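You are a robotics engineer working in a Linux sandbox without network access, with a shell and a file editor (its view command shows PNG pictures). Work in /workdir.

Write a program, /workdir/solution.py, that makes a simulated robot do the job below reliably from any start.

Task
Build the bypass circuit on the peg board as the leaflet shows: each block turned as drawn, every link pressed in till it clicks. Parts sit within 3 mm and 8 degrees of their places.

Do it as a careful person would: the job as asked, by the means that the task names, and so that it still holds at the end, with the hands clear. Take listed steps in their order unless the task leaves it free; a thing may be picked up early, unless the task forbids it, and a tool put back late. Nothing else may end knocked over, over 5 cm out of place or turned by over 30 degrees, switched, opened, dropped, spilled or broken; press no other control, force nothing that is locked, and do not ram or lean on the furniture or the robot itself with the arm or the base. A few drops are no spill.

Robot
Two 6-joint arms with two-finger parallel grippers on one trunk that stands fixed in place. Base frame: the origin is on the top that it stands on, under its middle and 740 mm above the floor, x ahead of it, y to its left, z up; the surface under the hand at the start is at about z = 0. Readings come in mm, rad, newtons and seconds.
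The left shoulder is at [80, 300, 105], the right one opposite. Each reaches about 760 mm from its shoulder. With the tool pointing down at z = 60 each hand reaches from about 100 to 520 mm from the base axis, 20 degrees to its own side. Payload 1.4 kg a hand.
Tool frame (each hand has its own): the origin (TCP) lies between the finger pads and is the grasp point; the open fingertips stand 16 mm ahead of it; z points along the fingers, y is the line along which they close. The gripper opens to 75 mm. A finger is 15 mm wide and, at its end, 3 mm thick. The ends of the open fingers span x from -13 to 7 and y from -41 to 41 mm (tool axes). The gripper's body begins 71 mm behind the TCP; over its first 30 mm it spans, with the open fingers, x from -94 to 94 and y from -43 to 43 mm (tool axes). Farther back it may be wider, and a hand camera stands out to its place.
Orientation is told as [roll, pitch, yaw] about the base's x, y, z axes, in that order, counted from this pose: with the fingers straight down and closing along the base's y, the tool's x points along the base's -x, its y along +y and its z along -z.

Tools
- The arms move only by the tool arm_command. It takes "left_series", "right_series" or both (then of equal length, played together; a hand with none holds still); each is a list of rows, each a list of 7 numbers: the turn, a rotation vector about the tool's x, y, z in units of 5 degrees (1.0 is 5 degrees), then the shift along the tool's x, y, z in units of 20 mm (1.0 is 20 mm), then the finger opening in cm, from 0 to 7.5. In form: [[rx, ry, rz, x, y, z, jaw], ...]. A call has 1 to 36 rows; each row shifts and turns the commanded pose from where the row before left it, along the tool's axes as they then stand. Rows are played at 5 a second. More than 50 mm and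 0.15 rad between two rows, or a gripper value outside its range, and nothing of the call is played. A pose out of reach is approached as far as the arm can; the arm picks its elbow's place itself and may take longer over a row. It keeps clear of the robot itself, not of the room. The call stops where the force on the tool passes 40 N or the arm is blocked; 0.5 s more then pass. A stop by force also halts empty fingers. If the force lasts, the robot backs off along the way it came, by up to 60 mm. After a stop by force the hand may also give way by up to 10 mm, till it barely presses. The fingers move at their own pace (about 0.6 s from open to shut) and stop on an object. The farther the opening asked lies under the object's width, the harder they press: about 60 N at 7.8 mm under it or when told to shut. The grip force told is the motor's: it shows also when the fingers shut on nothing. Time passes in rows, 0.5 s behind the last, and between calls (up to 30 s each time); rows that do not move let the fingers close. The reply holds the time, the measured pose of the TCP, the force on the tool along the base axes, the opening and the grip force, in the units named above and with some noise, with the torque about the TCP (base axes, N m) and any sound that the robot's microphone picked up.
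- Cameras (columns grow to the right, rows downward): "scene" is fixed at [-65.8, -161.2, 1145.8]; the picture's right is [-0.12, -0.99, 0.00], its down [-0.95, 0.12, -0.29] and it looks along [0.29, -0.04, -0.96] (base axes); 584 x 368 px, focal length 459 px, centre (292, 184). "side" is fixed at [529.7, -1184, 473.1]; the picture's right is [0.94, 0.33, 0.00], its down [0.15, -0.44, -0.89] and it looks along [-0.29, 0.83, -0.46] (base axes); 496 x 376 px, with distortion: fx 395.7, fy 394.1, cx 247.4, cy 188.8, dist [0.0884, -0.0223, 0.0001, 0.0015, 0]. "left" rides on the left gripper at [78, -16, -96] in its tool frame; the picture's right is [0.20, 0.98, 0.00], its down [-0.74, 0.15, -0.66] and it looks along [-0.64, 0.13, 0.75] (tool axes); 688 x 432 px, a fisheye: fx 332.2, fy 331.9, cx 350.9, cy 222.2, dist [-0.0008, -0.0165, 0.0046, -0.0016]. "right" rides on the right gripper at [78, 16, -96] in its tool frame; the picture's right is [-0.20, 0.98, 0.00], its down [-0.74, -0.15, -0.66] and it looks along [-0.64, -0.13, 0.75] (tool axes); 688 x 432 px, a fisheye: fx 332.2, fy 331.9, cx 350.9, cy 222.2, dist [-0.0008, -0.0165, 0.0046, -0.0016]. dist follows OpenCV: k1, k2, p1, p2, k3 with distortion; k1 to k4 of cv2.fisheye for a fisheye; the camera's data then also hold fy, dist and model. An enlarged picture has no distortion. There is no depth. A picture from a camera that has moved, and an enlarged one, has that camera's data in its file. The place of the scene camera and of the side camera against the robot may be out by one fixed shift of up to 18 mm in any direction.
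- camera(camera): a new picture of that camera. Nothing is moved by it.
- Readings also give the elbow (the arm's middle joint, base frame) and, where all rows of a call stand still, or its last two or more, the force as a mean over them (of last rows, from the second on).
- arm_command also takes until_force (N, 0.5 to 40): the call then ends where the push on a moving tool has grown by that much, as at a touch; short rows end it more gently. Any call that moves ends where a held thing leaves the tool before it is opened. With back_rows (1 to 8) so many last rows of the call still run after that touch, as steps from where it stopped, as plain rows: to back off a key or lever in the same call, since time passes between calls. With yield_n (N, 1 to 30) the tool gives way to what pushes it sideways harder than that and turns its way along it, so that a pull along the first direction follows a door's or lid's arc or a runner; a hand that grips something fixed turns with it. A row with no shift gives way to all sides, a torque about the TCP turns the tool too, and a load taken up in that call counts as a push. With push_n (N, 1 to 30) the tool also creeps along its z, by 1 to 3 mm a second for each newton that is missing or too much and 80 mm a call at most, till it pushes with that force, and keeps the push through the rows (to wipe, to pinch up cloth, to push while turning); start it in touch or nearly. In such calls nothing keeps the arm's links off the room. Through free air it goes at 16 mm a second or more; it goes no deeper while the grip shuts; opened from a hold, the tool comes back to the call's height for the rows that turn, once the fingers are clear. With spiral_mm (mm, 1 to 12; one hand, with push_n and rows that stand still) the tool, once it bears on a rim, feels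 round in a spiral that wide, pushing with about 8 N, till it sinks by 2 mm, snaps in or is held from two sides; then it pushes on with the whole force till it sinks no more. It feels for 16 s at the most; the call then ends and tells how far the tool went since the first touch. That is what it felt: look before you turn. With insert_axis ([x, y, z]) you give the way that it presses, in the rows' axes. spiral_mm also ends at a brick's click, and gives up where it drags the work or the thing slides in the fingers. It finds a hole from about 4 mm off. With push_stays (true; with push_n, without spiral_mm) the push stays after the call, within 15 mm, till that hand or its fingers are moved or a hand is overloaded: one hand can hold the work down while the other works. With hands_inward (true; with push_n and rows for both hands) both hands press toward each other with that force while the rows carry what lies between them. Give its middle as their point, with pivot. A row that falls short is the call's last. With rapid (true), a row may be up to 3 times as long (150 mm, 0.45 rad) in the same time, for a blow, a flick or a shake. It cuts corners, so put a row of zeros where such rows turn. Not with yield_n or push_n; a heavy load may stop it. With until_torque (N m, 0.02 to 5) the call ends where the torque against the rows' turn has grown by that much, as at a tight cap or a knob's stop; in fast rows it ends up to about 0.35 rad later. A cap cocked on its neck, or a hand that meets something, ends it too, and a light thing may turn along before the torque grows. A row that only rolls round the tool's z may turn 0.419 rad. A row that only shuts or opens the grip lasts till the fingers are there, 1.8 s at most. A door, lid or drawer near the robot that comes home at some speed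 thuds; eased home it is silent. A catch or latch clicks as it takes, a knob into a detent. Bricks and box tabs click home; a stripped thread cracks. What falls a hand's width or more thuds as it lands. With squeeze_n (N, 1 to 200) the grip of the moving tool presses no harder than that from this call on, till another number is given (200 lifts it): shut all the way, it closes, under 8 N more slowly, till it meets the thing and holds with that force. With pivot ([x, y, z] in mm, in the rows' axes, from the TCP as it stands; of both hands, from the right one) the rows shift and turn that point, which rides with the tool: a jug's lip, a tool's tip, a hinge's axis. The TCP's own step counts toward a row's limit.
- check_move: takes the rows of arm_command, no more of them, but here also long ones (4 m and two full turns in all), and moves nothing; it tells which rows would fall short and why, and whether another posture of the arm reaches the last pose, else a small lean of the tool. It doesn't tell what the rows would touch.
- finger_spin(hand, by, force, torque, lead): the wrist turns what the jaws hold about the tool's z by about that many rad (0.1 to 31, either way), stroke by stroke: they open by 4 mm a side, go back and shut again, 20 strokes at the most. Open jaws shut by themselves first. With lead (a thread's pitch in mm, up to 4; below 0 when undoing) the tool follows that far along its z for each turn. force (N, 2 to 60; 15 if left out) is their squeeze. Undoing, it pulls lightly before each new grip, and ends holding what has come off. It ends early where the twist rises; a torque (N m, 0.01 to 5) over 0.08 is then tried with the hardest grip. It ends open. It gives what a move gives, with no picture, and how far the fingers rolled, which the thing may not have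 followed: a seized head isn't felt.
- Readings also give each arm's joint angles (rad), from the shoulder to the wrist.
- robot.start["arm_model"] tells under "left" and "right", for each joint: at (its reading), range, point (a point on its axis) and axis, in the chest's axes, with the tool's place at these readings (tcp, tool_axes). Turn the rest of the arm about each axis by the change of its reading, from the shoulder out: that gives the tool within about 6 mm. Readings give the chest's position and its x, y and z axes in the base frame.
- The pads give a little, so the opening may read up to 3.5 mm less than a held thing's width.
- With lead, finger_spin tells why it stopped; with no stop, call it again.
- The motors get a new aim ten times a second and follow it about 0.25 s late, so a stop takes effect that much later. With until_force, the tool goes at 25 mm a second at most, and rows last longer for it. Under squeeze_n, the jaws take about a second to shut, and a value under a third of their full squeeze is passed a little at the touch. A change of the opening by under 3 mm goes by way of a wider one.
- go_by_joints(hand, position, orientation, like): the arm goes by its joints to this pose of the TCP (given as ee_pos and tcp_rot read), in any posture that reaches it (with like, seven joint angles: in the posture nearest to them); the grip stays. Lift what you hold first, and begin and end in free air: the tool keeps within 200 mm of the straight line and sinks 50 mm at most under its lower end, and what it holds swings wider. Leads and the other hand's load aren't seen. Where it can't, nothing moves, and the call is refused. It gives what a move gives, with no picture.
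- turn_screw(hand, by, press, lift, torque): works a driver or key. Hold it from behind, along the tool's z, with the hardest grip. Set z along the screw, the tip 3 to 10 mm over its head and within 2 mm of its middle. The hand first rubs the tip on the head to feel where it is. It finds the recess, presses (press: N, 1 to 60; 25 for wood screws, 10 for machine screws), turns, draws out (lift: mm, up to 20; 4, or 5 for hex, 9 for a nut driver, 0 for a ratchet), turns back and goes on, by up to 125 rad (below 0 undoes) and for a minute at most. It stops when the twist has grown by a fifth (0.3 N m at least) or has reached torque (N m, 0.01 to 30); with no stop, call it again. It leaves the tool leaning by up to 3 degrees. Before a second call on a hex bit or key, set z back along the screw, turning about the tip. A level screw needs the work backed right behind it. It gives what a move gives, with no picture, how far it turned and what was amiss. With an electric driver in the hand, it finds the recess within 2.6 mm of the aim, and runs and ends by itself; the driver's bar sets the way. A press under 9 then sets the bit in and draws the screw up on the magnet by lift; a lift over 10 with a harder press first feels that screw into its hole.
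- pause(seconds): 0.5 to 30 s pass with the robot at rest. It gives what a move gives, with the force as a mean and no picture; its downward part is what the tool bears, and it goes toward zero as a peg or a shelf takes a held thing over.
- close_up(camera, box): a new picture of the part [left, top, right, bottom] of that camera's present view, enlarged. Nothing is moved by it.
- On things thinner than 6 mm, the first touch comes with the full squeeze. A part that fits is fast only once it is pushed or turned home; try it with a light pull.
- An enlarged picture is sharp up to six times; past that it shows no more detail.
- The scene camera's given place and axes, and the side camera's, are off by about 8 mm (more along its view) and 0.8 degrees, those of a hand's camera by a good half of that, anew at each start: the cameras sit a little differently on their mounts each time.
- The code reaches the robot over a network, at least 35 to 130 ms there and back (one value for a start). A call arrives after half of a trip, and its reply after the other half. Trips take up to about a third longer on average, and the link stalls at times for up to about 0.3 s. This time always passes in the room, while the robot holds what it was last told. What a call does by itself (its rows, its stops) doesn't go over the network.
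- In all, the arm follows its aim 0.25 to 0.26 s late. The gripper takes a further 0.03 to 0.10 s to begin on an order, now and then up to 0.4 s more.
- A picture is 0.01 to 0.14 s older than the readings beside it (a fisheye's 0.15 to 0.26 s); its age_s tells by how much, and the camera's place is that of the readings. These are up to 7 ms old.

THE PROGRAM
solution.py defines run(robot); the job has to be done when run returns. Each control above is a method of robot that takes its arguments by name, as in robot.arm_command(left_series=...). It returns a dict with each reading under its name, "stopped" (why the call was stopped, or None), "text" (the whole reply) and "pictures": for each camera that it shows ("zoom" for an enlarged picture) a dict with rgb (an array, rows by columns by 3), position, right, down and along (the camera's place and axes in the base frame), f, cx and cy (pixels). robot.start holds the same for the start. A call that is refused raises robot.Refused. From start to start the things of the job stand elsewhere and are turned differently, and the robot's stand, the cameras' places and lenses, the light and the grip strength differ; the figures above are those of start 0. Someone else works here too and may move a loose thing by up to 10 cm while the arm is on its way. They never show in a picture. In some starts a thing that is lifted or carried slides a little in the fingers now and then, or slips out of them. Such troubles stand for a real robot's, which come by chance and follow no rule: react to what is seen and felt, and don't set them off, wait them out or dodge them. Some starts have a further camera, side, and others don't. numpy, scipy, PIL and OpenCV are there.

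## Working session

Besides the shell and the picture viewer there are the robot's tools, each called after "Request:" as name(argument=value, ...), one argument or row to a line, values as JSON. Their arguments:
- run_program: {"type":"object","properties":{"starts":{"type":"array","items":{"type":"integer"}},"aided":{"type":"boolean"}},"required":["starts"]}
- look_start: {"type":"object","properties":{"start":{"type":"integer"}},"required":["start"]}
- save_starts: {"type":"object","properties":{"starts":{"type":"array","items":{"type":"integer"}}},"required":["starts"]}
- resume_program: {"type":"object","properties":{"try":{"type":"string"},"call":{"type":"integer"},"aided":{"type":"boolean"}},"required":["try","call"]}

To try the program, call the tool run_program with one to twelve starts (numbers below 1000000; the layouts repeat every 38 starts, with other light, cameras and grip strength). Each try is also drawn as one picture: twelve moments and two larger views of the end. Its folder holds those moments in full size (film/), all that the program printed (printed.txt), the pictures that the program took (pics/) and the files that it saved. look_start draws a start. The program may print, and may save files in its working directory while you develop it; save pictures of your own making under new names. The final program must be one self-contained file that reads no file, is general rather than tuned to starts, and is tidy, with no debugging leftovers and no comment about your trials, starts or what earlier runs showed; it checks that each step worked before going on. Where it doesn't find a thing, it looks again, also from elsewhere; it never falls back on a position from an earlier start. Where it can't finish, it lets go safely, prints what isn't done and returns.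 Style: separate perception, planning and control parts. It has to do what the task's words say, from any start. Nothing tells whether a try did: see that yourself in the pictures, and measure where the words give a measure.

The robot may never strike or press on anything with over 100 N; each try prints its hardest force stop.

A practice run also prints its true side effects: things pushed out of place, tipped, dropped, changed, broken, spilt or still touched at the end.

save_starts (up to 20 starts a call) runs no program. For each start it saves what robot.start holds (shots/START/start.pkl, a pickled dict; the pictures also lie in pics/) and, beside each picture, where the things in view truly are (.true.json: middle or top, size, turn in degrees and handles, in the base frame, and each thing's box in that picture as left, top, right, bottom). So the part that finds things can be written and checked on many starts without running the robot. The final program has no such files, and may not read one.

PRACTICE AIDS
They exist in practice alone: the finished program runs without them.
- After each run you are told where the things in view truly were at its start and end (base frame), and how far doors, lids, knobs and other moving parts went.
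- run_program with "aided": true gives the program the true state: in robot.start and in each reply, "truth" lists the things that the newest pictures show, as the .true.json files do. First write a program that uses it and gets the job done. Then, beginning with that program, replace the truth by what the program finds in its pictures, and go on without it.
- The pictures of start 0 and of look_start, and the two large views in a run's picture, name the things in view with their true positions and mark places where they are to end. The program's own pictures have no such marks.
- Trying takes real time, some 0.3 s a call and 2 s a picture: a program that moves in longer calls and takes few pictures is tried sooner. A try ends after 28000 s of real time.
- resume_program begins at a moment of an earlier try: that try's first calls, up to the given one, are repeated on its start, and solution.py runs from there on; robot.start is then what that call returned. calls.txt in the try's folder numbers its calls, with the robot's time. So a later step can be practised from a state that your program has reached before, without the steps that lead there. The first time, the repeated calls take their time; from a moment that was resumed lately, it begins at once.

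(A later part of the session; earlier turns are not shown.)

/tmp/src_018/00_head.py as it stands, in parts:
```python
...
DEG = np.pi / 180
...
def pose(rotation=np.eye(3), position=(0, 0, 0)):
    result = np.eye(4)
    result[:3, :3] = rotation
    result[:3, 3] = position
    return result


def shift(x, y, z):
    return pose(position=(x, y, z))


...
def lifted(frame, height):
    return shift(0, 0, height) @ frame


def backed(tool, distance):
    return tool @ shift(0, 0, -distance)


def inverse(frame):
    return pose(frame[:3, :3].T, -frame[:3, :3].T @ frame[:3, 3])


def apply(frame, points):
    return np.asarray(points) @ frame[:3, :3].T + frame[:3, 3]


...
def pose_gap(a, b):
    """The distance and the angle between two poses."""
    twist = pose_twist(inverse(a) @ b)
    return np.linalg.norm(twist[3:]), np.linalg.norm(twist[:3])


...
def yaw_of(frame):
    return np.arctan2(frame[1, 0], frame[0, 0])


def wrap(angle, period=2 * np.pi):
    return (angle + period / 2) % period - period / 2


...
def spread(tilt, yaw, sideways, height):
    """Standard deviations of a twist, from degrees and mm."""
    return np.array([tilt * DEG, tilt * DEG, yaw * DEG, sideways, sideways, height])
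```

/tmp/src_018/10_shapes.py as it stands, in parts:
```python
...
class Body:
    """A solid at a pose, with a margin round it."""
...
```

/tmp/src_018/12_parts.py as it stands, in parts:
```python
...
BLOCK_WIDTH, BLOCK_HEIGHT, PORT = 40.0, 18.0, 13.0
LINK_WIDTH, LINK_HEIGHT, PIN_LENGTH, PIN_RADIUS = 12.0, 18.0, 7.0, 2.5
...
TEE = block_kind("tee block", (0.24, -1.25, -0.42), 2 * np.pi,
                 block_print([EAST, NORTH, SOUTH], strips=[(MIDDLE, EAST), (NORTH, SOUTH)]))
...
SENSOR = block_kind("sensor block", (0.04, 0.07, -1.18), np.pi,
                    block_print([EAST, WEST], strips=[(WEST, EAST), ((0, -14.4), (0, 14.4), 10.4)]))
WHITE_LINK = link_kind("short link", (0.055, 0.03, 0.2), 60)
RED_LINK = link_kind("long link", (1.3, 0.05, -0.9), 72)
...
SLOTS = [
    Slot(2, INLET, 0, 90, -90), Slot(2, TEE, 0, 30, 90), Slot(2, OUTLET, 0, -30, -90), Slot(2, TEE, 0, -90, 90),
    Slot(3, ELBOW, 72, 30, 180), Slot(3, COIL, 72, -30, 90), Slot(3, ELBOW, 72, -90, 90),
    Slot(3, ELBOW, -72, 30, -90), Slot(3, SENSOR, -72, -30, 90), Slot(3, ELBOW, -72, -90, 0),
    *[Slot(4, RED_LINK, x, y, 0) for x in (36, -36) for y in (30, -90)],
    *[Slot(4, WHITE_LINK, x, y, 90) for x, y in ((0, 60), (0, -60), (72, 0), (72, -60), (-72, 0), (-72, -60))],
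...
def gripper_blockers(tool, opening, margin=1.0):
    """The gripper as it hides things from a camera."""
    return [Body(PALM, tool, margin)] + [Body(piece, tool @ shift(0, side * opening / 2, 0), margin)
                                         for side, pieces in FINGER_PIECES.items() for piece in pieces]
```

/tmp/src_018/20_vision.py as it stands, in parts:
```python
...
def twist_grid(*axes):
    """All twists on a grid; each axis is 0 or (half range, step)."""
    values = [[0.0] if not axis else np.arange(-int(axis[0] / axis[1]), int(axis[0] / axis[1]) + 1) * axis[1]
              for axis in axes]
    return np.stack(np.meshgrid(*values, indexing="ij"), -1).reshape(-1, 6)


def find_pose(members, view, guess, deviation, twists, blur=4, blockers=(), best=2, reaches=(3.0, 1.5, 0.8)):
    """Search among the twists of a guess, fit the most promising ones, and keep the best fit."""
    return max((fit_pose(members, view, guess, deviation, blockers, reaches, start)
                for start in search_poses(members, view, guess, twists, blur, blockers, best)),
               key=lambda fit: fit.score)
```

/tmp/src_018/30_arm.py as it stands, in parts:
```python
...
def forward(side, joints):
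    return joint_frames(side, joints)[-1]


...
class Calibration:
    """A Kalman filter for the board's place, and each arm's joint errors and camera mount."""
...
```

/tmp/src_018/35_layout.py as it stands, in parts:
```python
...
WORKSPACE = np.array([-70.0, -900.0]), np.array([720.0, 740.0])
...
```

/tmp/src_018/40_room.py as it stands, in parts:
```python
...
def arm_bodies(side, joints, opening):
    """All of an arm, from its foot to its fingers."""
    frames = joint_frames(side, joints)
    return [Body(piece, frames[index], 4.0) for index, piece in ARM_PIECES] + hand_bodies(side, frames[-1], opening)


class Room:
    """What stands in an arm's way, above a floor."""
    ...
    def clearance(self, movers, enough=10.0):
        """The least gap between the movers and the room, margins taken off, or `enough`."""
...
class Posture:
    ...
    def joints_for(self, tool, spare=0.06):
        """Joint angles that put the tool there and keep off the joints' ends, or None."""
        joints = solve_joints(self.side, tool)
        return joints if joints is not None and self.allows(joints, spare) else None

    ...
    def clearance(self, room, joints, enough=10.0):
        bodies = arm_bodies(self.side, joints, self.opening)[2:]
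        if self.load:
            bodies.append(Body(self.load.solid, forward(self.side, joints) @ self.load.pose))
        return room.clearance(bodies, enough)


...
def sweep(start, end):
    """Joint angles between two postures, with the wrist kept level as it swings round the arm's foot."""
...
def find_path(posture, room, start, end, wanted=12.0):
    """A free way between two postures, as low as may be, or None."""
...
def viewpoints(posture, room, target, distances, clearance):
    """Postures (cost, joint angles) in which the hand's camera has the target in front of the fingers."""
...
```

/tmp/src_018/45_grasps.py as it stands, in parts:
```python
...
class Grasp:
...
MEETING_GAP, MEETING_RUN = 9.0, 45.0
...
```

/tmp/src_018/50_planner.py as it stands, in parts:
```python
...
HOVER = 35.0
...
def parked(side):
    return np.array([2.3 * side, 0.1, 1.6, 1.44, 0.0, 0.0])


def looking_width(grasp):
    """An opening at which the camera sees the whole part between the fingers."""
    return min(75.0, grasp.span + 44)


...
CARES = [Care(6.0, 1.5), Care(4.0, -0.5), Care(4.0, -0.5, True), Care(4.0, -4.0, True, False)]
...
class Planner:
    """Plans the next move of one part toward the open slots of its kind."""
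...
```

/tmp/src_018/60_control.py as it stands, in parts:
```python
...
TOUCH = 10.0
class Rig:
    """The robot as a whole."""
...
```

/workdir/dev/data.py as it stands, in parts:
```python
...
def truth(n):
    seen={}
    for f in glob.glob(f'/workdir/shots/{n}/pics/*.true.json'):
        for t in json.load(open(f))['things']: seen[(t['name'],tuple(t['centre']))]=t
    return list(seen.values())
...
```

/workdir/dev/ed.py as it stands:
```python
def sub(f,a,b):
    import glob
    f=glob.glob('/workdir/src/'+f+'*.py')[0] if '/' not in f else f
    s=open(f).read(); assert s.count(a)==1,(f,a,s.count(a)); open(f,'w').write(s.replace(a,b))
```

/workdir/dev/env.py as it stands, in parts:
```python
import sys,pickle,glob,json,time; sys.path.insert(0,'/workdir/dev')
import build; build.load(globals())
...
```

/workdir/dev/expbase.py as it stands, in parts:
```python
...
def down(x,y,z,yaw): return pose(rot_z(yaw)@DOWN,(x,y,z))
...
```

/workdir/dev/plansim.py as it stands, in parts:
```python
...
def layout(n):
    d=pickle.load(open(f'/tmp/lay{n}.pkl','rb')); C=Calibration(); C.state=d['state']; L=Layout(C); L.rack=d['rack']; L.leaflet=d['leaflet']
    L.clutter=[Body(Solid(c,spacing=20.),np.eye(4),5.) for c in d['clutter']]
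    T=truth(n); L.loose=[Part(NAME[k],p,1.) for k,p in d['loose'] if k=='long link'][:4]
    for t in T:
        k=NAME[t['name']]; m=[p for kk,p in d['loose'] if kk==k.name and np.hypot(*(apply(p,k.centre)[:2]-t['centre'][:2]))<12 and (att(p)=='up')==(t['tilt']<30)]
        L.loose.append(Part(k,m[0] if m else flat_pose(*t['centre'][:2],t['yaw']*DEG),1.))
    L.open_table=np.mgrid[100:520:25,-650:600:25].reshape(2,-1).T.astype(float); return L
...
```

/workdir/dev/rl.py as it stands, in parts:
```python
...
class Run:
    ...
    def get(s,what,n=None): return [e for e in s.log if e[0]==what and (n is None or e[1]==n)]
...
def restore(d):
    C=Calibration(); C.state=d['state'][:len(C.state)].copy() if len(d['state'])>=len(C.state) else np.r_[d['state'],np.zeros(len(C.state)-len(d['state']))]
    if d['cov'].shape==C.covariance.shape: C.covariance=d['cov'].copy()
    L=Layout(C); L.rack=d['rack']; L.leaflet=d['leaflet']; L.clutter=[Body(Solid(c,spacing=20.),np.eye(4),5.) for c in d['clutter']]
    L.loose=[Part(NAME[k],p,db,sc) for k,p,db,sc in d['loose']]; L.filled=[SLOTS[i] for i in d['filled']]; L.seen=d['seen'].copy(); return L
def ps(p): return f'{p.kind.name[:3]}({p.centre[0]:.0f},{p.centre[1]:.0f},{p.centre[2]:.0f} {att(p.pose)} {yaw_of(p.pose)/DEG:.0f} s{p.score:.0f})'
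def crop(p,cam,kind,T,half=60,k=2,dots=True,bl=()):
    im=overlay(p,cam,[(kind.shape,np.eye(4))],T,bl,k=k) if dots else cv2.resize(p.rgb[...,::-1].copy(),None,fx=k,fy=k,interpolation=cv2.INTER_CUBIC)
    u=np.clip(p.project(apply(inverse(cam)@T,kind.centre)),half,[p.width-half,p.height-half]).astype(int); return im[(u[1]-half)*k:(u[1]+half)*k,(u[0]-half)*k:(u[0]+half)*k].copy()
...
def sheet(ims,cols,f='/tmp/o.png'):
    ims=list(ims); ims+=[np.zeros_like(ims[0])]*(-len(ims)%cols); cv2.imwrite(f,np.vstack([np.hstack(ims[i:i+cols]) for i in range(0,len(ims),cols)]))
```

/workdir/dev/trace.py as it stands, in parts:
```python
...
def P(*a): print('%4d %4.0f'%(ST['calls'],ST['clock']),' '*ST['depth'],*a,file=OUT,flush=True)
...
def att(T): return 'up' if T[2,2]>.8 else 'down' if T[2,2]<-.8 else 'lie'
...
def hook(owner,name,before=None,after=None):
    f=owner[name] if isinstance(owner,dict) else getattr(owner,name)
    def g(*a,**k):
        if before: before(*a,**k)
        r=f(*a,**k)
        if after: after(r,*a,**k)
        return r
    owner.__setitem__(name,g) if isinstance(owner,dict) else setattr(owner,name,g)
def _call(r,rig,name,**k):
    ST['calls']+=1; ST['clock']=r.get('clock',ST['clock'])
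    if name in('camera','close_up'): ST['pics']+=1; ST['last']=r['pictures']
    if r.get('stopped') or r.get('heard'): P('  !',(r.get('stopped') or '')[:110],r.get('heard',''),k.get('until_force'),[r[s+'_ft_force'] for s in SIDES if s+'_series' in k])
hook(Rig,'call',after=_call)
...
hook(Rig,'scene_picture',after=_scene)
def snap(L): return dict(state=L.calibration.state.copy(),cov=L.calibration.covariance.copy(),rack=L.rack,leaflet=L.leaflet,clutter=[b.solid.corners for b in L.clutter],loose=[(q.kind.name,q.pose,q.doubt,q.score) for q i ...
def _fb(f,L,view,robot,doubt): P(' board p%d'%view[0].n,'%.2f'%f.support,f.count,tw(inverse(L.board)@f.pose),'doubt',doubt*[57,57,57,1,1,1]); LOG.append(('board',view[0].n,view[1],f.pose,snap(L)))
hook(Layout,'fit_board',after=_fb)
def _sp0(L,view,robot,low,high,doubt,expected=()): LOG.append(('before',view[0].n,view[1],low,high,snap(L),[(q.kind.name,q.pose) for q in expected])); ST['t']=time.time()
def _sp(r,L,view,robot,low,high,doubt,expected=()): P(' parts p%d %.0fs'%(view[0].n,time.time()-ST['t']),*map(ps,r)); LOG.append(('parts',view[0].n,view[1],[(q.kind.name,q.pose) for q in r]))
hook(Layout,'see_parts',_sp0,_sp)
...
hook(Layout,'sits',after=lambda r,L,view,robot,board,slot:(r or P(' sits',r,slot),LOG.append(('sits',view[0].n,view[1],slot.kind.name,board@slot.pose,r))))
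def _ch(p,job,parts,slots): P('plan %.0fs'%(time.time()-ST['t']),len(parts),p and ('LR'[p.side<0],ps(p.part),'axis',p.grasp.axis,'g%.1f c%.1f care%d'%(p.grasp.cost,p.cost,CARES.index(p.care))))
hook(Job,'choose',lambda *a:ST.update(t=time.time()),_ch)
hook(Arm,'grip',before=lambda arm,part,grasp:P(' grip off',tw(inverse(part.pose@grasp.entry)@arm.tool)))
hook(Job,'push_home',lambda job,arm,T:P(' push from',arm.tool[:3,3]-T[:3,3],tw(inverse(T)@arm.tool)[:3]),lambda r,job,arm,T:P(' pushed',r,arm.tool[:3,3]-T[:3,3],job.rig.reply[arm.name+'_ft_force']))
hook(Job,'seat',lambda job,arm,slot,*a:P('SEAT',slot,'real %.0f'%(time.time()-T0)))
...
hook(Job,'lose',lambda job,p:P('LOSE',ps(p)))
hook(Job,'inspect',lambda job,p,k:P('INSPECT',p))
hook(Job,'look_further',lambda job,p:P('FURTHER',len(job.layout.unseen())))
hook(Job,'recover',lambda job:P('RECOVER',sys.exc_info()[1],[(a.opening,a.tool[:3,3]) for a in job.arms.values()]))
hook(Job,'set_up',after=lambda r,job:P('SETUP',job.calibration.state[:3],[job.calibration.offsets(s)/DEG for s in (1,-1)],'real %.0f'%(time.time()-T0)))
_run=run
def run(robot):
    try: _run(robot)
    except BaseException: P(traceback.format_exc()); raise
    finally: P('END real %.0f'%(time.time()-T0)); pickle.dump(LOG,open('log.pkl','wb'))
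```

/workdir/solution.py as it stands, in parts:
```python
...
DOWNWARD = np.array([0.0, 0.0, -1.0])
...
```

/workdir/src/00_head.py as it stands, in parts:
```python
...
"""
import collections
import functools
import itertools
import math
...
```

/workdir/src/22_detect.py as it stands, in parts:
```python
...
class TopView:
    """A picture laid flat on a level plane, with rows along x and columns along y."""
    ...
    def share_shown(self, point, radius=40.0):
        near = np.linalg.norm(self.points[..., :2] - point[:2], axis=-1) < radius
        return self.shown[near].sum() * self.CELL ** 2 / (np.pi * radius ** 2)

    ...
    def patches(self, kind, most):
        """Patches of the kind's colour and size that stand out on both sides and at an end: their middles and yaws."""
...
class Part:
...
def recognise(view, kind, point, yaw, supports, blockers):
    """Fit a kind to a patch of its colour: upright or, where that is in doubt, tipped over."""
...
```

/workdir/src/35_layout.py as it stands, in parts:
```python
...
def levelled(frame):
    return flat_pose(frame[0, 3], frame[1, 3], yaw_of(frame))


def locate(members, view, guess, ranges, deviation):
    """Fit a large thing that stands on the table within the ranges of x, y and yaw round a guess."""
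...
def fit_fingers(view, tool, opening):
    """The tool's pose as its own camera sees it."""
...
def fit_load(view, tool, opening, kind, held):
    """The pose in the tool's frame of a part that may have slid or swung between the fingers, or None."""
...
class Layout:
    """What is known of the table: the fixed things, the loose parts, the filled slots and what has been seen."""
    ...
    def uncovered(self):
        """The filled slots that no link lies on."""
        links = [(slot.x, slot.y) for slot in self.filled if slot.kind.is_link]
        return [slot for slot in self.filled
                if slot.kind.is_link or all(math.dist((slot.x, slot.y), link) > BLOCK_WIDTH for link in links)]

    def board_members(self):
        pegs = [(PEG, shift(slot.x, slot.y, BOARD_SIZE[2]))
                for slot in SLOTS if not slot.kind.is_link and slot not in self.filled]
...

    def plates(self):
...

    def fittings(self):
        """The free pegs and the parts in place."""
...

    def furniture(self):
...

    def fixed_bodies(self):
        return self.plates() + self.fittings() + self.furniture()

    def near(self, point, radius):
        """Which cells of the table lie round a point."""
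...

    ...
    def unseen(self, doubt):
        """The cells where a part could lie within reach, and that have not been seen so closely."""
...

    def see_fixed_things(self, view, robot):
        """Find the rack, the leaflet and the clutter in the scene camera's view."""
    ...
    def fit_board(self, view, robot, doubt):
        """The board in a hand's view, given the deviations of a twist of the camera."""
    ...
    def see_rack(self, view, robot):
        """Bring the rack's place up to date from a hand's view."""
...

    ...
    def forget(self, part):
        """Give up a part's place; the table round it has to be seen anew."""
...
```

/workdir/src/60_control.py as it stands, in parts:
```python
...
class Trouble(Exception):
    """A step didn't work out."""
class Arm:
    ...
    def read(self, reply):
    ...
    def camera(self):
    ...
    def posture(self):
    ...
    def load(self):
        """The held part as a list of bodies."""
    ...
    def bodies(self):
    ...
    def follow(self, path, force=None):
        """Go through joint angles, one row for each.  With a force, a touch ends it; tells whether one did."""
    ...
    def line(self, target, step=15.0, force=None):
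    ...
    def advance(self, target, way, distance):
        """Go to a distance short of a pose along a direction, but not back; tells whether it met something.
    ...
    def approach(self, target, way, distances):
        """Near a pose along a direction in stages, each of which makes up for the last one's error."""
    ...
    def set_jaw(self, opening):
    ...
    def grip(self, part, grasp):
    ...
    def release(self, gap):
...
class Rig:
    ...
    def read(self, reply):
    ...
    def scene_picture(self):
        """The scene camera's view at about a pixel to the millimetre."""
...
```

```bash
cd /workdir; cat > src/65_scout.py <<'E'
# ======================================================================
# Control: going about and looking
# ======================================================================

class Scout:
    """Moves the arms about the table and keeps the layout up to date from their cameras."""

    def __init__(self, rig):
        self.rig, self.arms, self.calibration = rig, rig.arms, rig.calibration
        self.layout = Layout(rig.calibration)
        self.scene_camera = None

    def room(self, arm):
        loose = [part.body for part in self.layout.loose]
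        return Room(self.layout.fixed_bodies() + loose + self.arms[-arm.side].bodies, BLOCK_HEIGHT)

    def travel(self, arm, goal, wanted=12.0):
        """Take an arm to a posture by a free way."""
        if goal is None:
            raise Trouble(f"the {arm.name} hand can't reach its aim")
        room, tool = self.room(arm), forward(arm.side, goal)
        for attempt in range(3):
            distance, angle = pose_gap(arm.tool, tool)
            if attempt and distance < 8 and angle < 3 * DEG:
                return
            paths = (find_path(arm.posture, room, arm.joints, goal, gap) for gap in (wanted, wanted / 2, 2.0))
            path = sweep(arm.joints, goal) if distance < 20 and angle < 6 * DEG else next(filter(None, paths), None)
            if path is None:
                raise Trouble(f"the {arm.name} arm has no free way")
            arm.follow(path)
        if pose_gap(arm.tool, tool)[0] > 12:
            raise Trouble(f"the {arm.name} arm fell short")

    def park(self, arm, wanted=20.0):
        if np.abs(arm.joints - parked(arm.side)).max() > 0.15:
            self.travel(arm, parked(arm.side), wanted)

    def robot_bodies(self):
        return [body for arm in self.arms.values() for body in arm.bodies]

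    def screens(self, arm):
        """What of the robot can hide things from this arm's camera."""
        return gripper_blockers(arm.tool, arm.opening) + arm.bodies[:2] + arm.load + self.arms[-arm.side].bodies

    def see_fingers(self, arm, picture):
        fit = fit_fingers((picture, arm.camera), arm.tool, arm.opening)
        if fit.support > 0.7:
            self.calibration.see_fingers(arm.side, inverse(arm.camera) @ fit.pose, fit.covariance)

    def see_board(self, arm, picture):
        """The board's pose as this arm has to reckon with it here, or None."""
        doubt = self.calibration.doubt(arm.side, arm.link_joints)
        fit = self.layout.fit_board((picture, arm.camera), self.screens(arm), doubt)
        if fit.support < 0.55 or fit.count < 60:
            return None
        seen = inverse(arm.camera) @ fit.pose
        self.calibration.see_board(arm.side, arm.link_joints, seen, fit.covariance)
        return arm.camera @ seen

    def see_load(self, arm, picture):
        held = fit_load((picture, arm.camera), arm.tool, arm.opening, arm.part.kind, inverse(arm.grasp.pose))
        if held is not None:
            arm.grasp = Grasp(inverse(held), arm.grasp.axis, arm.grasp.width)

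    def see_parts(self, arm, picture, point, radius):
        view, screens = (picture, arm.camera), self.screens(arm)
        self.layout.see_rack(view, screens)
        return self.layout.see_parts(view, screens, point[:2] - radius, point[:2] + radius, HAND_DOUBT)

    def views_of(self, point, distances, clearance):
        """Arms and postures from which a point shows, the best first."""
        options = []
        for arm in self.arms.values():
            room = Room(self.layout.fixed_bodies() + arm_bodies(-arm.side, parked(-arm.side), 75), BLOCK_HEIGHT)
            options += [(cost + 0.3 * np.abs(joints - arm.joints).max(), arm, joints) for cost, joints
                        in viewpoints(replace(arm.posture, opening=75.0), room, point, distances, clearance)]
        return [option[1:] for option in sorted(options, key=lambda option: option[0])]

    def pictures_of(self, point, most, distances=(200, 260), clearance=20.0):
        """Pictures (arm, picture) of a point, each taken from another side."""
        eyes = []
        for arm, joints in self.views_of(point, distances, clearance):
            eye = self.calibration.camera(arm.side, joints)[:3, 3]
            if len(eyes) < most and all(np.linalg.norm(eye - other) > 110 for other in eyes):
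                eyes.append(eye)
                self.park(self.arms[-arm.side])
                arm.jaw = 75.0
                self.travel(arm, joints)
                yield arm, arm.picture()

    def find_board(self, scene):
        """Get a first rough place for the board, from the scene camera or else from high over the table."""
        from_hands = ((picture, arm.camera) for y in (-250.0, 0.0, 250.0)
                      for arm, picture in self.pictures_of(np.array([300.0, y, 0.0]), 1, (440,), 60.0))
        for view in itertools.chain([(scene, scene.told)], from_hands):
            for ranges in ((120, 440, 6), (180, 520, 45)):
                fit = locate(self.layout.board_members(), view, shift(320, 0, 0), ranges, spread(0.8, 2, 10, 10))
                if fit.support > 0.5:
                    self.calibration.state[:3] = *fit.pose[:2, 3], yaw_of(fit.pose)
                    return fit.pose if view[0] is scene else self.layout.board
        raise Trouble("the board was not found")

    def calibrate(self, arm):
        """Learn the arm's errors from those views of the board that tell the most about them."""
        def merit(view):
            cost, joints = view
            doubt = self.calibration.doubt(arm.side, joints) / spread(0.3, 0.3, 1.0, 1.0)
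            return np.log1p(doubt ** 2).sum() - 1.2 * cost if good else -abs(cost - 4.7)

        self.park(self.arms[-arm.side], 30.0)
        views = viewpoints(arm.posture, self.room(arm), self.layout.board[:3, 3], (210, 280, 360, 440), 45.0)
        good = 0
        for _ in range(min(8, len(views))):
            _, joints = views.pop(int(np.argmax([merit(view) for view in views])))
            with contextlib.suppress(Trouble):
                self.travel(arm, joints, 45.0)
            picture = arm.picture()
            self.see_fingers(arm, picture)
            good += self.see_board(arm, picture) is not None
            if good == 4:
                break

    def set_up(self):
        """Clear the scene camera's view, find the board, calibrate both arms on it and take in the table."""
        for arm in self.arms.values():
            self.see_fingers(arm, arm.picture())
            drawn_in = np.array([arm.joints[0], -0.35, 2.0, 1.45, 0.0, 0.0])
            arm.follow(sweep(arm.joints, drawn_in) + sweep(drawn_in, parked(arm.side)))
        scene, robot = self.rig.scene_picture(), self.robot_bodies()
        from_board = inverse(self.find_board(scene)) @ scene.told
        rough = self.layout.board
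        self.layout.see_fixed_things((scene, rough @ from_board), robot)
        for arm in sorted(self.arms.values(), key=lambda arm: arm.side * rough[1, 3]):
            self.calibrate(arm)
        self.scene_camera = self.layout.board @ from_board
        self.take_in(scene, robot)

    def take_in(self, scene, robot):
        self.layout.see_fixed_things((scene, self.scene_camera), robot)
        self.layout.see_parts((scene, self.scene_camera), robot, *WORKSPACE, SCENE_DOUBT)

    def survey(self):
        """Look at the whole table again through the scene camera."""
        for arm in self.arms.values():
            self.park(arm)
        self.take_in(self.rig.scene_picture(), self.robot_bodies())

    def inspect(self, point, kind=None):
        """Look round a point, from a second side too unless a part of this kind turns up."""
        point = np.array([*point[:2], 10.0])
        elsewhere = [part for part in self.layout.loose if np.linalg.norm(part.centre - point) > 40]
        for arm, picture in self.pictures_of(point, 2):
            if any(part.kind is kind and part not in elsewhere for part in self.see_parts(arm, picture, point, 160)):
                return

    def look_further(self, cells, anchor):
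        """Look at the stretch of these cells of the table where a part is likeliest to lie."""
        neighbours = np.linalg.norm(cells[:, None] - cells, axis=-1) < 70
        best = np.argmax(neighbours @ np.exp(-np.linalg.norm(cells - anchor[:2, 3], axis=1) / 200))
        point = np.array([*cells[best], 10.0])
        self.layout.cell_doubts[self.layout.near(point, 45)] = HAND_DOUBT
        for arm, picture in self.pictures_of(point, 1):
            self.see_parts(arm, picture, point, 200)

    def search(self, for_links):
        """The looks to take for a missing part, from the quickest to the most thorough."""
        anchor = self.layout.rack if for_links and self.layout.rack is not None else self.layout.board
        for doubt, most in ((SCENE_DOUBT, 3), (SCENE_DOUBT, 14), (HAND_DOUBT, 40)):
            for _ in range(most):
                if len(cells := self.layout.unseen(doubt)):
                    yield functools.partial(self.look_further, cells, anchor)
            yield self.survey

    def misfits(self, slots, pictures=()):
        """Those of the slots whose parts are seen from two sides not to sit right."""
        middle = apply(self.layout.board, np.mean([slot.pose[:3, 3] for slot in slots], 0))
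        doubts = collections.Counter()
        for arm, picture in itertools.chain(pictures, self.pictures_of(middle, 3)):
            if (board := self.see_board(arm, picture)) is not None:
                sits = {slot: self.layout.sits((picture, arm.camera), self.screens(arm), board, slot) for slot in slots}
                slots = [slot for slot in slots if not sits[slot]]
                doubts.update(slot for slot in slots if sits[slot] is not None)
            if not slots:
                break
        return [slot for slot in slots if doubts[slot] >= 2]


E
cat > src/68_handler.py <<'E'
# ======================================================================
# Control: picking, passing on and seating
# ======================================================================

class Handler(Scout):
    """The moves of the hands on the parts."""

    def pick(self, arm, plan):
        """Take a part from the hover posture above it."""
        part, target = plan.part, plan.part.pose @ plan.grasp.entry
        part.misses.append(target)
        arm.jaw = min(75.0, plan.grasp.span + 2 * plan.care.gap)
        arm.approach(target, target[:3, 2], (24, 12, 5, 1.5, 0))
        arm.grip(part, plan.grasp)
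        part.misses.pop()
        self.layout.loose.remove(part)
        arm.line(backed(target, HOVER), 8.0)

    def set_down(self, arm, place):
        part = arm.part
        self.see_load(arm, arm.picture())
        target = place @ arm.grasp.pose
        for height in (20, 10, 4, 0.5):
            if arm.advance(target, DOWNWARD, height):
                break
        part.pose, part.doubt, part.misses = place, 2.0, []
        self.layout.loose.append(part)
        arm.release(8.0)
        arm.line(lifted(target, HOVER), 8.0)

    def let_go(self, arm):
        """Lower the held part onto whatever is under it, and leave it there."""
        start, corners = arm.tool, apply(arm.load[0].pose, arm.part.kind.bounds.corners)
        with contextlib.suppress(Trouble):
            arm.line(lifted(start, -corners[:, 2].min()), 4.0, force=TOUCH)
        arm.release(8.0)
        arm.line(start, 8.0)

    def hand_over(self, giver, delivery):
        """Pass the held part to the other hand, in which it is upright when that points down."""
        taker, part, taken = self.arms[-giver.side], giver.part, delivery.taken
        self.travel(giver, giver.posture.joints_for(delivery.target @ giver.grasp.pose, 0.0))
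        self.see_load(giver, giver.picture())
        place = giver.load[0].pose
        taker.jaw = taken.width + 2 * MEETING_GAP
        self.travel(taker, taker.posture.joints_for(backed(place @ taken.pose, MEETING_RUN), 0.0))
        fingers = [body for arm in (giver, taker) for body in gripper_blockers(arm.tool, arm.opening, 0.5)]
        fit = find_pose([(part.kind.shape, np.eye(4))], (taker.picture(), taker.camera), place, spread(2, 2, 6, 6),
                        twist_grid(0, 0, 0, (12, 2), (12, 2), (12, 3)), 3, fingers, best=4)
        target = (fit.pose if fit.support > 0.55 else place) @ taken.pose
        taker.approach(target, target[:3, 2], (25, 12, 5, 1.5, 0))
        taker.grip(part, taken)
        part.pose = shift(*place[:2, 3], 0)
        giver.release(MEETING_GAP)
        giver.line(backed(giver.tool, MEETING_RUN), 8.0)

    def sight(self, arm, in_board):
        """The tool's pose that seats the held part, as the hand's camera sees the part and the board."""
        target = planned = self.layout.board @ in_board @ arm.grasp.pose
        for _ in range(3):
            arm.approach(target, DOWNWARD, (26, 19))
            picture, former = arm.picture(), target
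            self.see_load(arm, picture)
            board = self.see_board(arm, picture)
            target = (self.layout.board if board is None else board) @ in_board @ arm.grasp.pose
            if pose_gap(planned, target)[1] > 10 * DEG:
                raise Trouble(f"the {arm.part.kind.name} swung in the {arm.name} hand")
            distance, angle = pose_gap(former, target)
            if distance < 4 and angle < 4 * DEG:
                break
            arm.line(lifted(target, 32), 6.0)
        return target

    @staticmethod
    def line_up(arm, target):
        """Creep down till the held part is just above its peg or its holes, and true to them."""
        ends = apply(inverse(arm.grasp.pose), [(side * arm.part.kind.size[0] / 2, 0, 0) for side in (-1, 1)])
        for height in (15.5, 13.0, 11.3, 10.2, 9.4, 8.8):
            arm.approach(target, DOWNWARD, [height])
            errors = apply(arm.tool, ends) - apply(target, ends)
            if errors[:, 2].mean() < 9 or errors[:, 2].mean() < 12 and np.abs(errors[:, :2]).max() < 0.6:
                return

    def push_home(self, arm, target):
        """Push the held part down; tells whether a block reached the board, or a link clicked."""
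        clicks, is_link = self.rig.clicks, arm.part.kind.is_link
        for force in (14.0, 22.0, 28.0) if is_link else (12.0,):
            arm.line(lifted(target, -0.6 * force), 2.0, force=force)
            height = arm.tool[2, 3] - target[2, 3]
            if self.rig.clicks > clicks or height > PIN_LENGTH:
                break
        return self.rig.clicks > clicks if is_link else height < 2.5

    def seat(self, arm, slot, in_board):
        """Put the held part into its slot; tells whether it went in."""
        for _ in range(3):
            target = self.sight(arm, in_board)
            self.line_up(arm, target)
            if seated := self.push_home(arm, target):
                self.layout.filled.append(slot)
                arm.release(6.5)
            arm.line(lifted(target, HOVER), 7.0)
            if seated:
                return True
        return False

    def steady(self):
        """After a trouble, see what the hands hold and back them off; gives the parts that fell, where they were."""
        fallen = []
        for arm in sorted(self.arms.values(), key=lambda arm: arm.part is not None):
            arm.set_jaw(arm.jaw)
            if arm.part and arm.opening < 2:
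                fallen.append(replace(arm.part, pose=arm.load[0].pose))
                arm.part = None
            if arm.part:
                arm.grasp = replace(arm.grasp, width=arm.opening)
            elif arm.jaw == 0:
                arm.release(6.0)
            if arm.posture.clearance(self.room(arm), arm.joints, 5.0) < 5:
                with contextlib.suppress(Trouble):
                    arm.line(backed(arm.tool, 28), 7.0)
        return fallen


E
cat > src/70_job.py <<'E'
# ======================================================================
# Control: the job
# ======================================================================

MOST_ATTEMPTS = 10        # on one part
MOST_SETBACKS = 25        # between two seated parts


class Job(Handler):
    """Fetches the parts one by one and seats them, step by step as the leaflet has it."""

    def __init__(self, rig):
        super().__init__(rig)
        self.chores = collections.deque()   # looks to take as soon as the hands are free

    def open_slots(self):
        """The open slots of the first step that has any."""
        slots = [slot for slot in SLOTS if slot not in self.layout.filled]
        return [slot for slot in slots if slot.step == slots[0].step]

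    def planner(self, part, slots, care):
        return Planner(self.layout, part, slots, {side: arm.joints for side, arm in self.arms.items()}, care)

    def choose(self, parts):
        """The best plan for one of the parts, or None."""
        def cost(plan):
            return plan.cost + plan.part.attempts + max(0.0, 130 - plan.part.score) / 10

        for care, direct_only in itertools.product(CARES, (True, False)):
            plans = filter(None, (self.planner(part, self.open_slots(), care).plan(direct_only) for part in parts))
            if plan := min(plans if direct_only else itertools.islice(plans, 2), key=cost, default=None):
                return plan
        return None

    def candidates(self):
        """The loose parts that lie in the way of the open slots, or else those that belong into them."""
        slots, parts = self.open_slots(), [part for part in self.layout.loose if part.attempts < MOST_ATTEMPTS]
        room = Room([Body(slot.kind.berth, self.layout.board @ slot.pose) for slot in slots])
        in_the_way = [part for part in parts if room.clearance([part.body], 0.0) < 0]
        return sorted(in_the_way or [part for part in parts if any(slot.kind is part.kind for slot in slots)],
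                      key=lambda part: (part.attempts, -part.score))

    def lose(self, part):
        """Forget a part that isn't where it should be, and look for it round there."""
        self.layout.forget(part)
        self.chores.append(functools.partial(self.inspect, part.centre, part.kind))

    def fetch(self, parts):
        """Pick up one of the parts, after a close look at it."""
        plan = self.choose(parts)
        if plan is None:
            parts[0].attempts += 4
            self.chores.append(functools.partial(self.inspect, parts[0].centre, parts[0].kind))
            raise Trouble(f"there is no way to take the {parts[0].kind.name}")
        part = plan.part
        part.attempts += 1
        for looks_left in (2, 1, 0):
            arm = self.arms[plan.side]
            self.park(self.arms[-arm.side])
            arm.jaw = looking_width(plan.grasp)
            self.travel(arm, plan.hover)
            if part not in self.see_parts(arm, arm.picture(), part.centre, 100):
                self.lose(part)
                raise Trouble(f"the {part.kind.name} isn't where it was")
            plan = self.choose([part])
            if plan is None:
                break
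            distance, angle = pose_gap(arm.tool, forward(plan.side, plan.hover))
            in_place = distance < 15 and angle < 10 * DEG
            if plan.side == arm.side and (in_place or not looks_left):
                if not in_place:
                    self.travel(arm, plan.hover)
                self.pick(arm, plan)
                return
        raise Trouble(f"no grasp was found on the {part.kind.name}")

    def deliver(self, arm):
        """Bring the held part into a slot, onto the table or into the other hand; after two failures, put it down."""
        part, other = arm.part, self.arms[-arm.side]
        arm.deliveries += 1
        if arm.deliveries > 4:
            self.lose(replace(part, pose=arm.load[0].pose))
            self.let_go(arm)
            return
        self.park(other)
        self.see_load(arm, arm.picture())
        hopeful = arm.deliveries <= 2
        planners = (self.planner(part, self.open_slots() * hopeful, care) for care in CARES[:2])
        delivery = next(filter(None, (planner.delivery(arm.side, arm.grasp, hopeful) for planner in planners)), None)
        if delivery is None:
            raise Trouble(f"there is no place for the {part.kind.name} as it is held")
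        if delivery.taken:
            self.hand_over(arm, delivery)
            other.deliveries = 0 if part.kind.is_link else 2   # a block's print has to be seen on the table first
            return
        self.travel(arm, arm.posture.joints_for(lifted(delivery.target @ arm.grasp.pose, HOVER), 0.0))
        if delivery.slot is None:
            self.set_down(arm, delivery.target)
        elif self.seat(arm, delivery.slot, inverse(self.layout.board) @ delivery.target):
            arm.set_jaw(75)
            self.check([delivery.slot], [(arm, arm.picture())])
        else:
            self.chores.extend([self.check_all, functools.partial(self.inspect, delivery.target[:3, 3])])
            raise Trouble(f"the {delivery.slot} didn't go in")

    def check(self, slots, pictures=()):
        """Make sure that these slots hold their parts; one that doesn't is open again."""
        for slot in self.misfits(slots, pictures) if slots else ():
            print(f"The {slot} doesn't sit right.")
            self.layout.filled.remove(slot)
            self.lose(Part(slot.kind, self.layout.board @ slot.pose, score=200.0))

    def check_all(self):
        self.check(self.layout.uncovered())

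    def next_action(self, search):
        """What to do next, or None if there is nothing left to do or to try."""
        for arm in self.arms.values():
            if arm.part:
                return functools.partial(self.deliver, arm)
        if self.chores:
            return self.chores.popleft()
        if not self.open_slots():
            return None
        parts = self.candidates()
        return functools.partial(self.fetch, parts) if parts else next(search, None)

    def build(self):
        most_filled, setbacks, search = -1, 0, None
        while setbacks < MOST_SETBACKS:
            if len(self.layout.filled) > most_filled:
                most_filled, setbacks = len(self.layout.filled), 0
                search = self.search(any(slot.kind.is_link for slot in self.open_slots()))
                if most_filled in (sum(not slot.kind.is_link for slot in SLOTS), len(SLOTS)):
                    self.chores.append(self.check_all)
            if (action := self.next_action(search)) is None:
                return
            try:
                action()
                setbacks += 0.1
            except Trouble as trouble:
                print(f"Trouble: {trouble}.")
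                setbacks += 1
                for part in self.steady():
                    self.lose(part)

    def finish(self):
        """Leave the hands empty and clear, and tell how far the job got."""
        for arm in self.arms.values():
            with contextlib.suppress(Trouble):
                if arm.part:
                    self.let_go(arm)
                self.park(arm)
        undone = [str(slot) for slot in SLOTS if slot not in self.layout.filled]
        print("Not done: " + "; ".join(undone) + "." if undone else "The circuit is built.")


def run(robot):
    job = Job(Rig(robot))
    try:
        job.set_up()
        job.build()
    except Trouble as trouble:
        print(f"Giving up: {trouble}.")
    finally:
        job.finish()
E
cd dev; python3 - <<'E'
from ed import sub
sub('00','import collections\n','import collections\nimport contextlib\n')
s=open('trace.py').read()
s=s.replace("def _call(r,rig,name,**k):\n","class TimeUp(BaseException): pass\nLIMIT=2400\ndef _call(r,rig,name,**k):\n    if time.time()-T0>LIMIT and not ST.get('up'): ST['up']=1; Job.finish=lambda j:print('TIME UP',len(j.layout.filled)); raise TimeUp()\n    if name=='arm_command': LOG.append(('cmd',ST['calls']+1,k,{a:b for a,b in r.items() if a not in('text','pictures')}))\n")
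s=s.replace("seen=L.seen.copy()","cell_doubts=L.cell_doubts.copy()")
s=s.replace("def _sp0(L,view,robot,low,high,doubt,expected=()): LOG.append(('before',view[0].n,view[1],low,high,snap(L),[(q.kind.name,q.pose) for q in expected]))","def _sp0(L,view,robot,low,high,doubt): LOG.append(('before',view[0].n,view[1],low,high,snap(L),doubt))")
s=s.replace("def _sp(r,L,view,robot,low,high,doubt,expected=())","def _sp(r,L,view,robot,low,high,doubt)")
s=s.replace("def _ch(p,job,parts,slots)","def _ch(p,job,parts)")
s=s.replace("hook(Job,'inspect',lambda job,p,k:P('INSPECT',p))","hook(Job,'inspect',lambda job,p,k=None:P('INSPECT',p))\nhook(Job,'survey',lambda job:P('SURVEY'))\nhook(Job,'check_all',lambda job:P('CHECKALL'))\nhook(Job,'let_go',lambda job,arm:P('LETGO'))\nhook(Layout,'forget',lambda L,p:P(' forget',ps(p)))")
s=s.replace("lambda job,p:P('FURTHER',len(job.layout.unseen()))","lambda job,c,a:P('FURTHER',len(c))")
s=s.replace("hook(Job,'recover',","hook(Job,'steady',")
s=s.replace("    try: _run(robot)\n","    try: _run(robot)\n    except TimeUp: P('TIME UP')\n")
s=s.replace("(r.get('stopped') or '')[:110]","(r.get('stopped') or '').replace('the force on the tool changed by as much as was asked','touch').split('; the commanded')[0][:150]")
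s=s.replace("if r.get('stopped') or r.get('heard'):","if r.get('heard') or r.get('stopped') and not ST.get('pushing'):")
s=s.replace("hook(Job,'push_home',","hook(Job,'push_home',lambda *a:ST.update(pushing=1),lambda *a:ST.update(pushing=0))\nhook(Job,'push_home',")
s=s.replace("if name in('camera','close_up'):","if name in('camera','close_up'):")
open('trace.py','w').write(s)
s=open('rl.py').read()
s=s.replace("L.seen=d['seen'].copy(); return L","L.cell_doubts=d['cell_doubts'].copy() if 'cell_doubts' in d else np.where(d['seen'],3.,np.inf); return L")
open('rl.py','w').write(s)
E
cat > scenes.py <<'E'
# scene detection against truth; also writes /tmp/lay{n}.pkl
from rl import *
big=pickle.load(open('/tmp/big2.pkl','rb'))
for n in map(int,sys.argv[1:]):
    t0=time.time(); p=scene(n); cam,B,Rk,Lf,off=big[n]; X=inverse(levelled(off)); cam=X@cam; T=truth(n); B=X@levelled(B)
    C=Calibration(); C.state[:3]=B[0,3],B[1,3],yaw_of(B); L=Layout(C); v=(p,cam)
    arms=[b for s in (1,-1) for b in arm_bodies(s,np.array([2.3*s,.1,1.6,1.44,0,0]),75)]
    L.see_fixed_things(v,arms); t1=time.time(); seen=L.see_parts(v,arms,*WORKSPACE,3.); bad=[]; red=0; t2=time.time()
    top=TopView(v,*WORKSPACE,16.,arms+L.furniture())
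    for q in seen:
        k=q.kind; c=q.centre; m=[t for t in T if t['name']==k.name and np.hypot(*(c[:2]-t['centre'][:2]))<12]
        if m:
            t=m[0]; T.remove(t); dy=wrap(yaw_of(q.pose)-t['yaw']*DEG-np.pi*(k is TEE),k.period)/DEG
            ta='up' if t['tilt']<30 else 'lie' if t['tilt']<150 else 'down'
            if abs(dy)>6 or ta!=att(q.pose): bad.append(ps(q)+f' YAW{dy:.0f} {ta}')
        elif k is RED_LINK: red+=1
        else: bad.append(ps(q))
    print(n,'%.0f+%.0fs'%(t1-t0,t2-t1),L.rack is not None,L.leaflet is not None,len(L.clutter),'red',red,'BAD',*bad,'MISS',*[(t['name'][:3],t['centre'][:2],round(float(top.share_shown(np.array(t['centre']),25)),2)) for t in T],flush=True)
    pickle.dump(dict(state=C.state,cov=C.covariance,rack=L.rack,leaflet=L.leaflet,clutter=[b.solid.corners for b in L.clutter],loose=[(q.kind.name,q.pose,3.,q.score) for q in seen],filled=[],cell_doubts=L.cell_doubts),open(f'/tmp/lay{n}.pkl','wb'))
E
export OMP_NUM_THREADS=1; (python3 scenes.py 0 1 2 3 4 5 6 7 8 9 > /tmp/a.txt 2>&1 & python3 scenes.py 10 11 12 13 14 15 16 17 18 19 > /tmp/b.txt 2>&1; wait); cat /tmp/a.txt /tmp/b.txt
```

```text
0 3+9s True True 3 red 2 BAD sho(515,-91,6 down 95 s59) MISS ('tee', [167.0, -288.0], 0.99)
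1 3+10s True True 2 red 4 BAD MISS
2 3+10s True True 3 red 4 BAD MISS ('sho', [143.0, -357.0], 0.1)
3 3+10s True True 4 red 4 BAD MISS ('sho', [300.0, -224.0], 1.0) ('sho', [128.0, 166.0], 1.0)
4 4+10s True True 3 red 4 BAD MISS ('sho', [112.0, -464.0], 0.18) ('sho', [109.0, -573.0], 0.28)
5 3+10s True True 3 red 4 BAD sho(550,-234,6 lie 93 s103) sho(533,139,6 lie 93 s102) MISS
6 3+10s True True 4 red 4 BAD sho(181,-640,6 lie 28 s165) YAW-0 up sho(566,-452,13 up 93 s93) MISS
7 3+9s True True 4 red 4 BAD MISS
8 3+10s True True 3 red 4 BAD MISS ('sho', [293.0, -624.0], 0.99)
9 3+11s True True 4 red 4 BAD sen(74,373,13 down 90 s64) MISS
10 3+10s True True 4 red 4 BAD sho(549,-201,6 lie 90 s83) MISS ('elb', [139.0, 432.0], 0.47)
11 4+10s True True 3 red 4 BAD MISS
12 3+11s True True 3 red 4 BAD sho(281,-215,16 up -0 s55) MISS
13 3+9s True True 3 red 4 BAD MISS
14 3+10s True True 3 red 4 BAD sho(568,-414,13 up 90 s92) sho(568,-327,13 up 90 s90) MISS
15 3+9s True True 4 red 4 BAD sho(550,-163,6 lie 87 s81) MISS
16 3+9s True True 3 red 3 BAD sho(563,-46,6 down 90 s71) MISS ('sho', [138.0, -518.0], 1.0)
17 3+10s True True 6 red 4 BAD MISS ('sho', [233.0, -3.0], 0.99)
18 3+10s True True 4 red 3 BAD MISS ('sho', [117.0, -592.0], 0.0)
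19 3+9s True True 4 red 4 BAD MISS
```

```bash
cd /workdir/dev; export OMP_NUM_THREADS=1; cat > /tmp/ms.py <<'E'
import sys; sys.path.insert(0,'/workdir/dev')
from rl import *
big=pickle.load(open('/tmp/big2.pkl','rb')); ims=[]
arms=[b for s in (1,-1) for b in arm_bodies(s,np.array([2.3*s,.1,1.6,1.44,0,0]),75)]
for n,K,c in [(0,TEE,(167,-288)),(3,WHITE_LINK,(300,-224)),(3,WHITE_LINK,(128,166)),(8,WHITE_LINK,(293,-624)),(16,WHITE_LINK,(138,-518)),(17,WHITE_LINK,(233,-3)),(6,WHITE_LINK,(181,-640)),(5,WHITE_LINK,(550,-234)),(14,WHITE_LINK,(568,-414)),(9,SENSOR,(74,373))]:
    p=scene(n); cam,B,Rk,Lf,off=big[n]; X=inverse(levelled(off)); cam=X@cam; v=(p,cam); L=restore(pickle.load(open(f'/tmp/lay{n}.pkl','rb')))
    scr=arms+L.furniture()+L.fittings(); top=TopView(v,*WORKSPACE,16.,scr); P=top.patches(K,40); d=[np.hypot(*(q[0][:2]-c)) for q in P]; i=int(np.argmin(d))
    t=[t for t in truth(n) if np.hypot(*np.subtract(t['centre'][:2],c))<5]
    f=recognise(v,K,P[i][0] if d[i]<15 else np.array([*c,16.]),P[i][1] if d[i]<15 else t[0]['yaw']*DEG,L.plates()+L.fittings(),scr+L.plates())
    print(n,c,t and t[0]['tilt'],'patch',i,round(d[i]),'fit %.2f %.2f %.0f'%(f.support,f.firmness,f.score),att(f.pose),apply(f.pose,K.centre),Room(L.plates()+L.fittings()).clearance([Body(K.shape.covers[0],f.pose)]))
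    ims+=[np.vstack([crop(p,cam,K,f.pose,45,3,False),crop(p,cam,K,f.pose,45,3)])]
sheet(ims,5)
E
python3 /tmp/ms.py
```

```text
0 (167, -288) 0 patch 0 175 fit 0.10 0.07 -258 up [ 170.56 -298.81    9.1 ] 10.0
3 (300, -224) 90 patch 3 4 fit 0.85 0.45 178 lie [ 298.11 -230.32    7.61] 6.9127746442025
3 (128, 166) 0 patch 14 54 fit 0.14 0.04 -164 up [121.38 171.81  12.44] 10.0
8 (293, -624) 90 patch 5 3 fit 0.86 0.52 193 lie [ 296.57 -625.39   10.02] 2.655631613483365
16 (138, -518) 0 patch 0 2 fit 0.76 0.57 130 lie [ 140.07 -519.07    6.25] 10.0
17 (233, -3) 90 patch 5 3 fit 0.80 0.53 156 lie [230.9   -6.45   6.02] 6.721993454594269
6 (181, -640) 0 patch 2 2 fit 0.82 0.71 165 lie [ 180.76 -640.17    6.16] 10.0
5 (550, -234) [] patch 11 4 fit 1.00 0.72 103 lie [ 550.42 -234.24    5.99] 10.0
14 (568, -414) [] patch 7 10 fit 0.88 0.63 92 up [ 568.33 -414.36   12.55] 10.0
9 (74, 373) [] patch 6 7 fit 0.90 0.80 64 down [ 74.46 373.12  13.03] -0.10041727069544137
```

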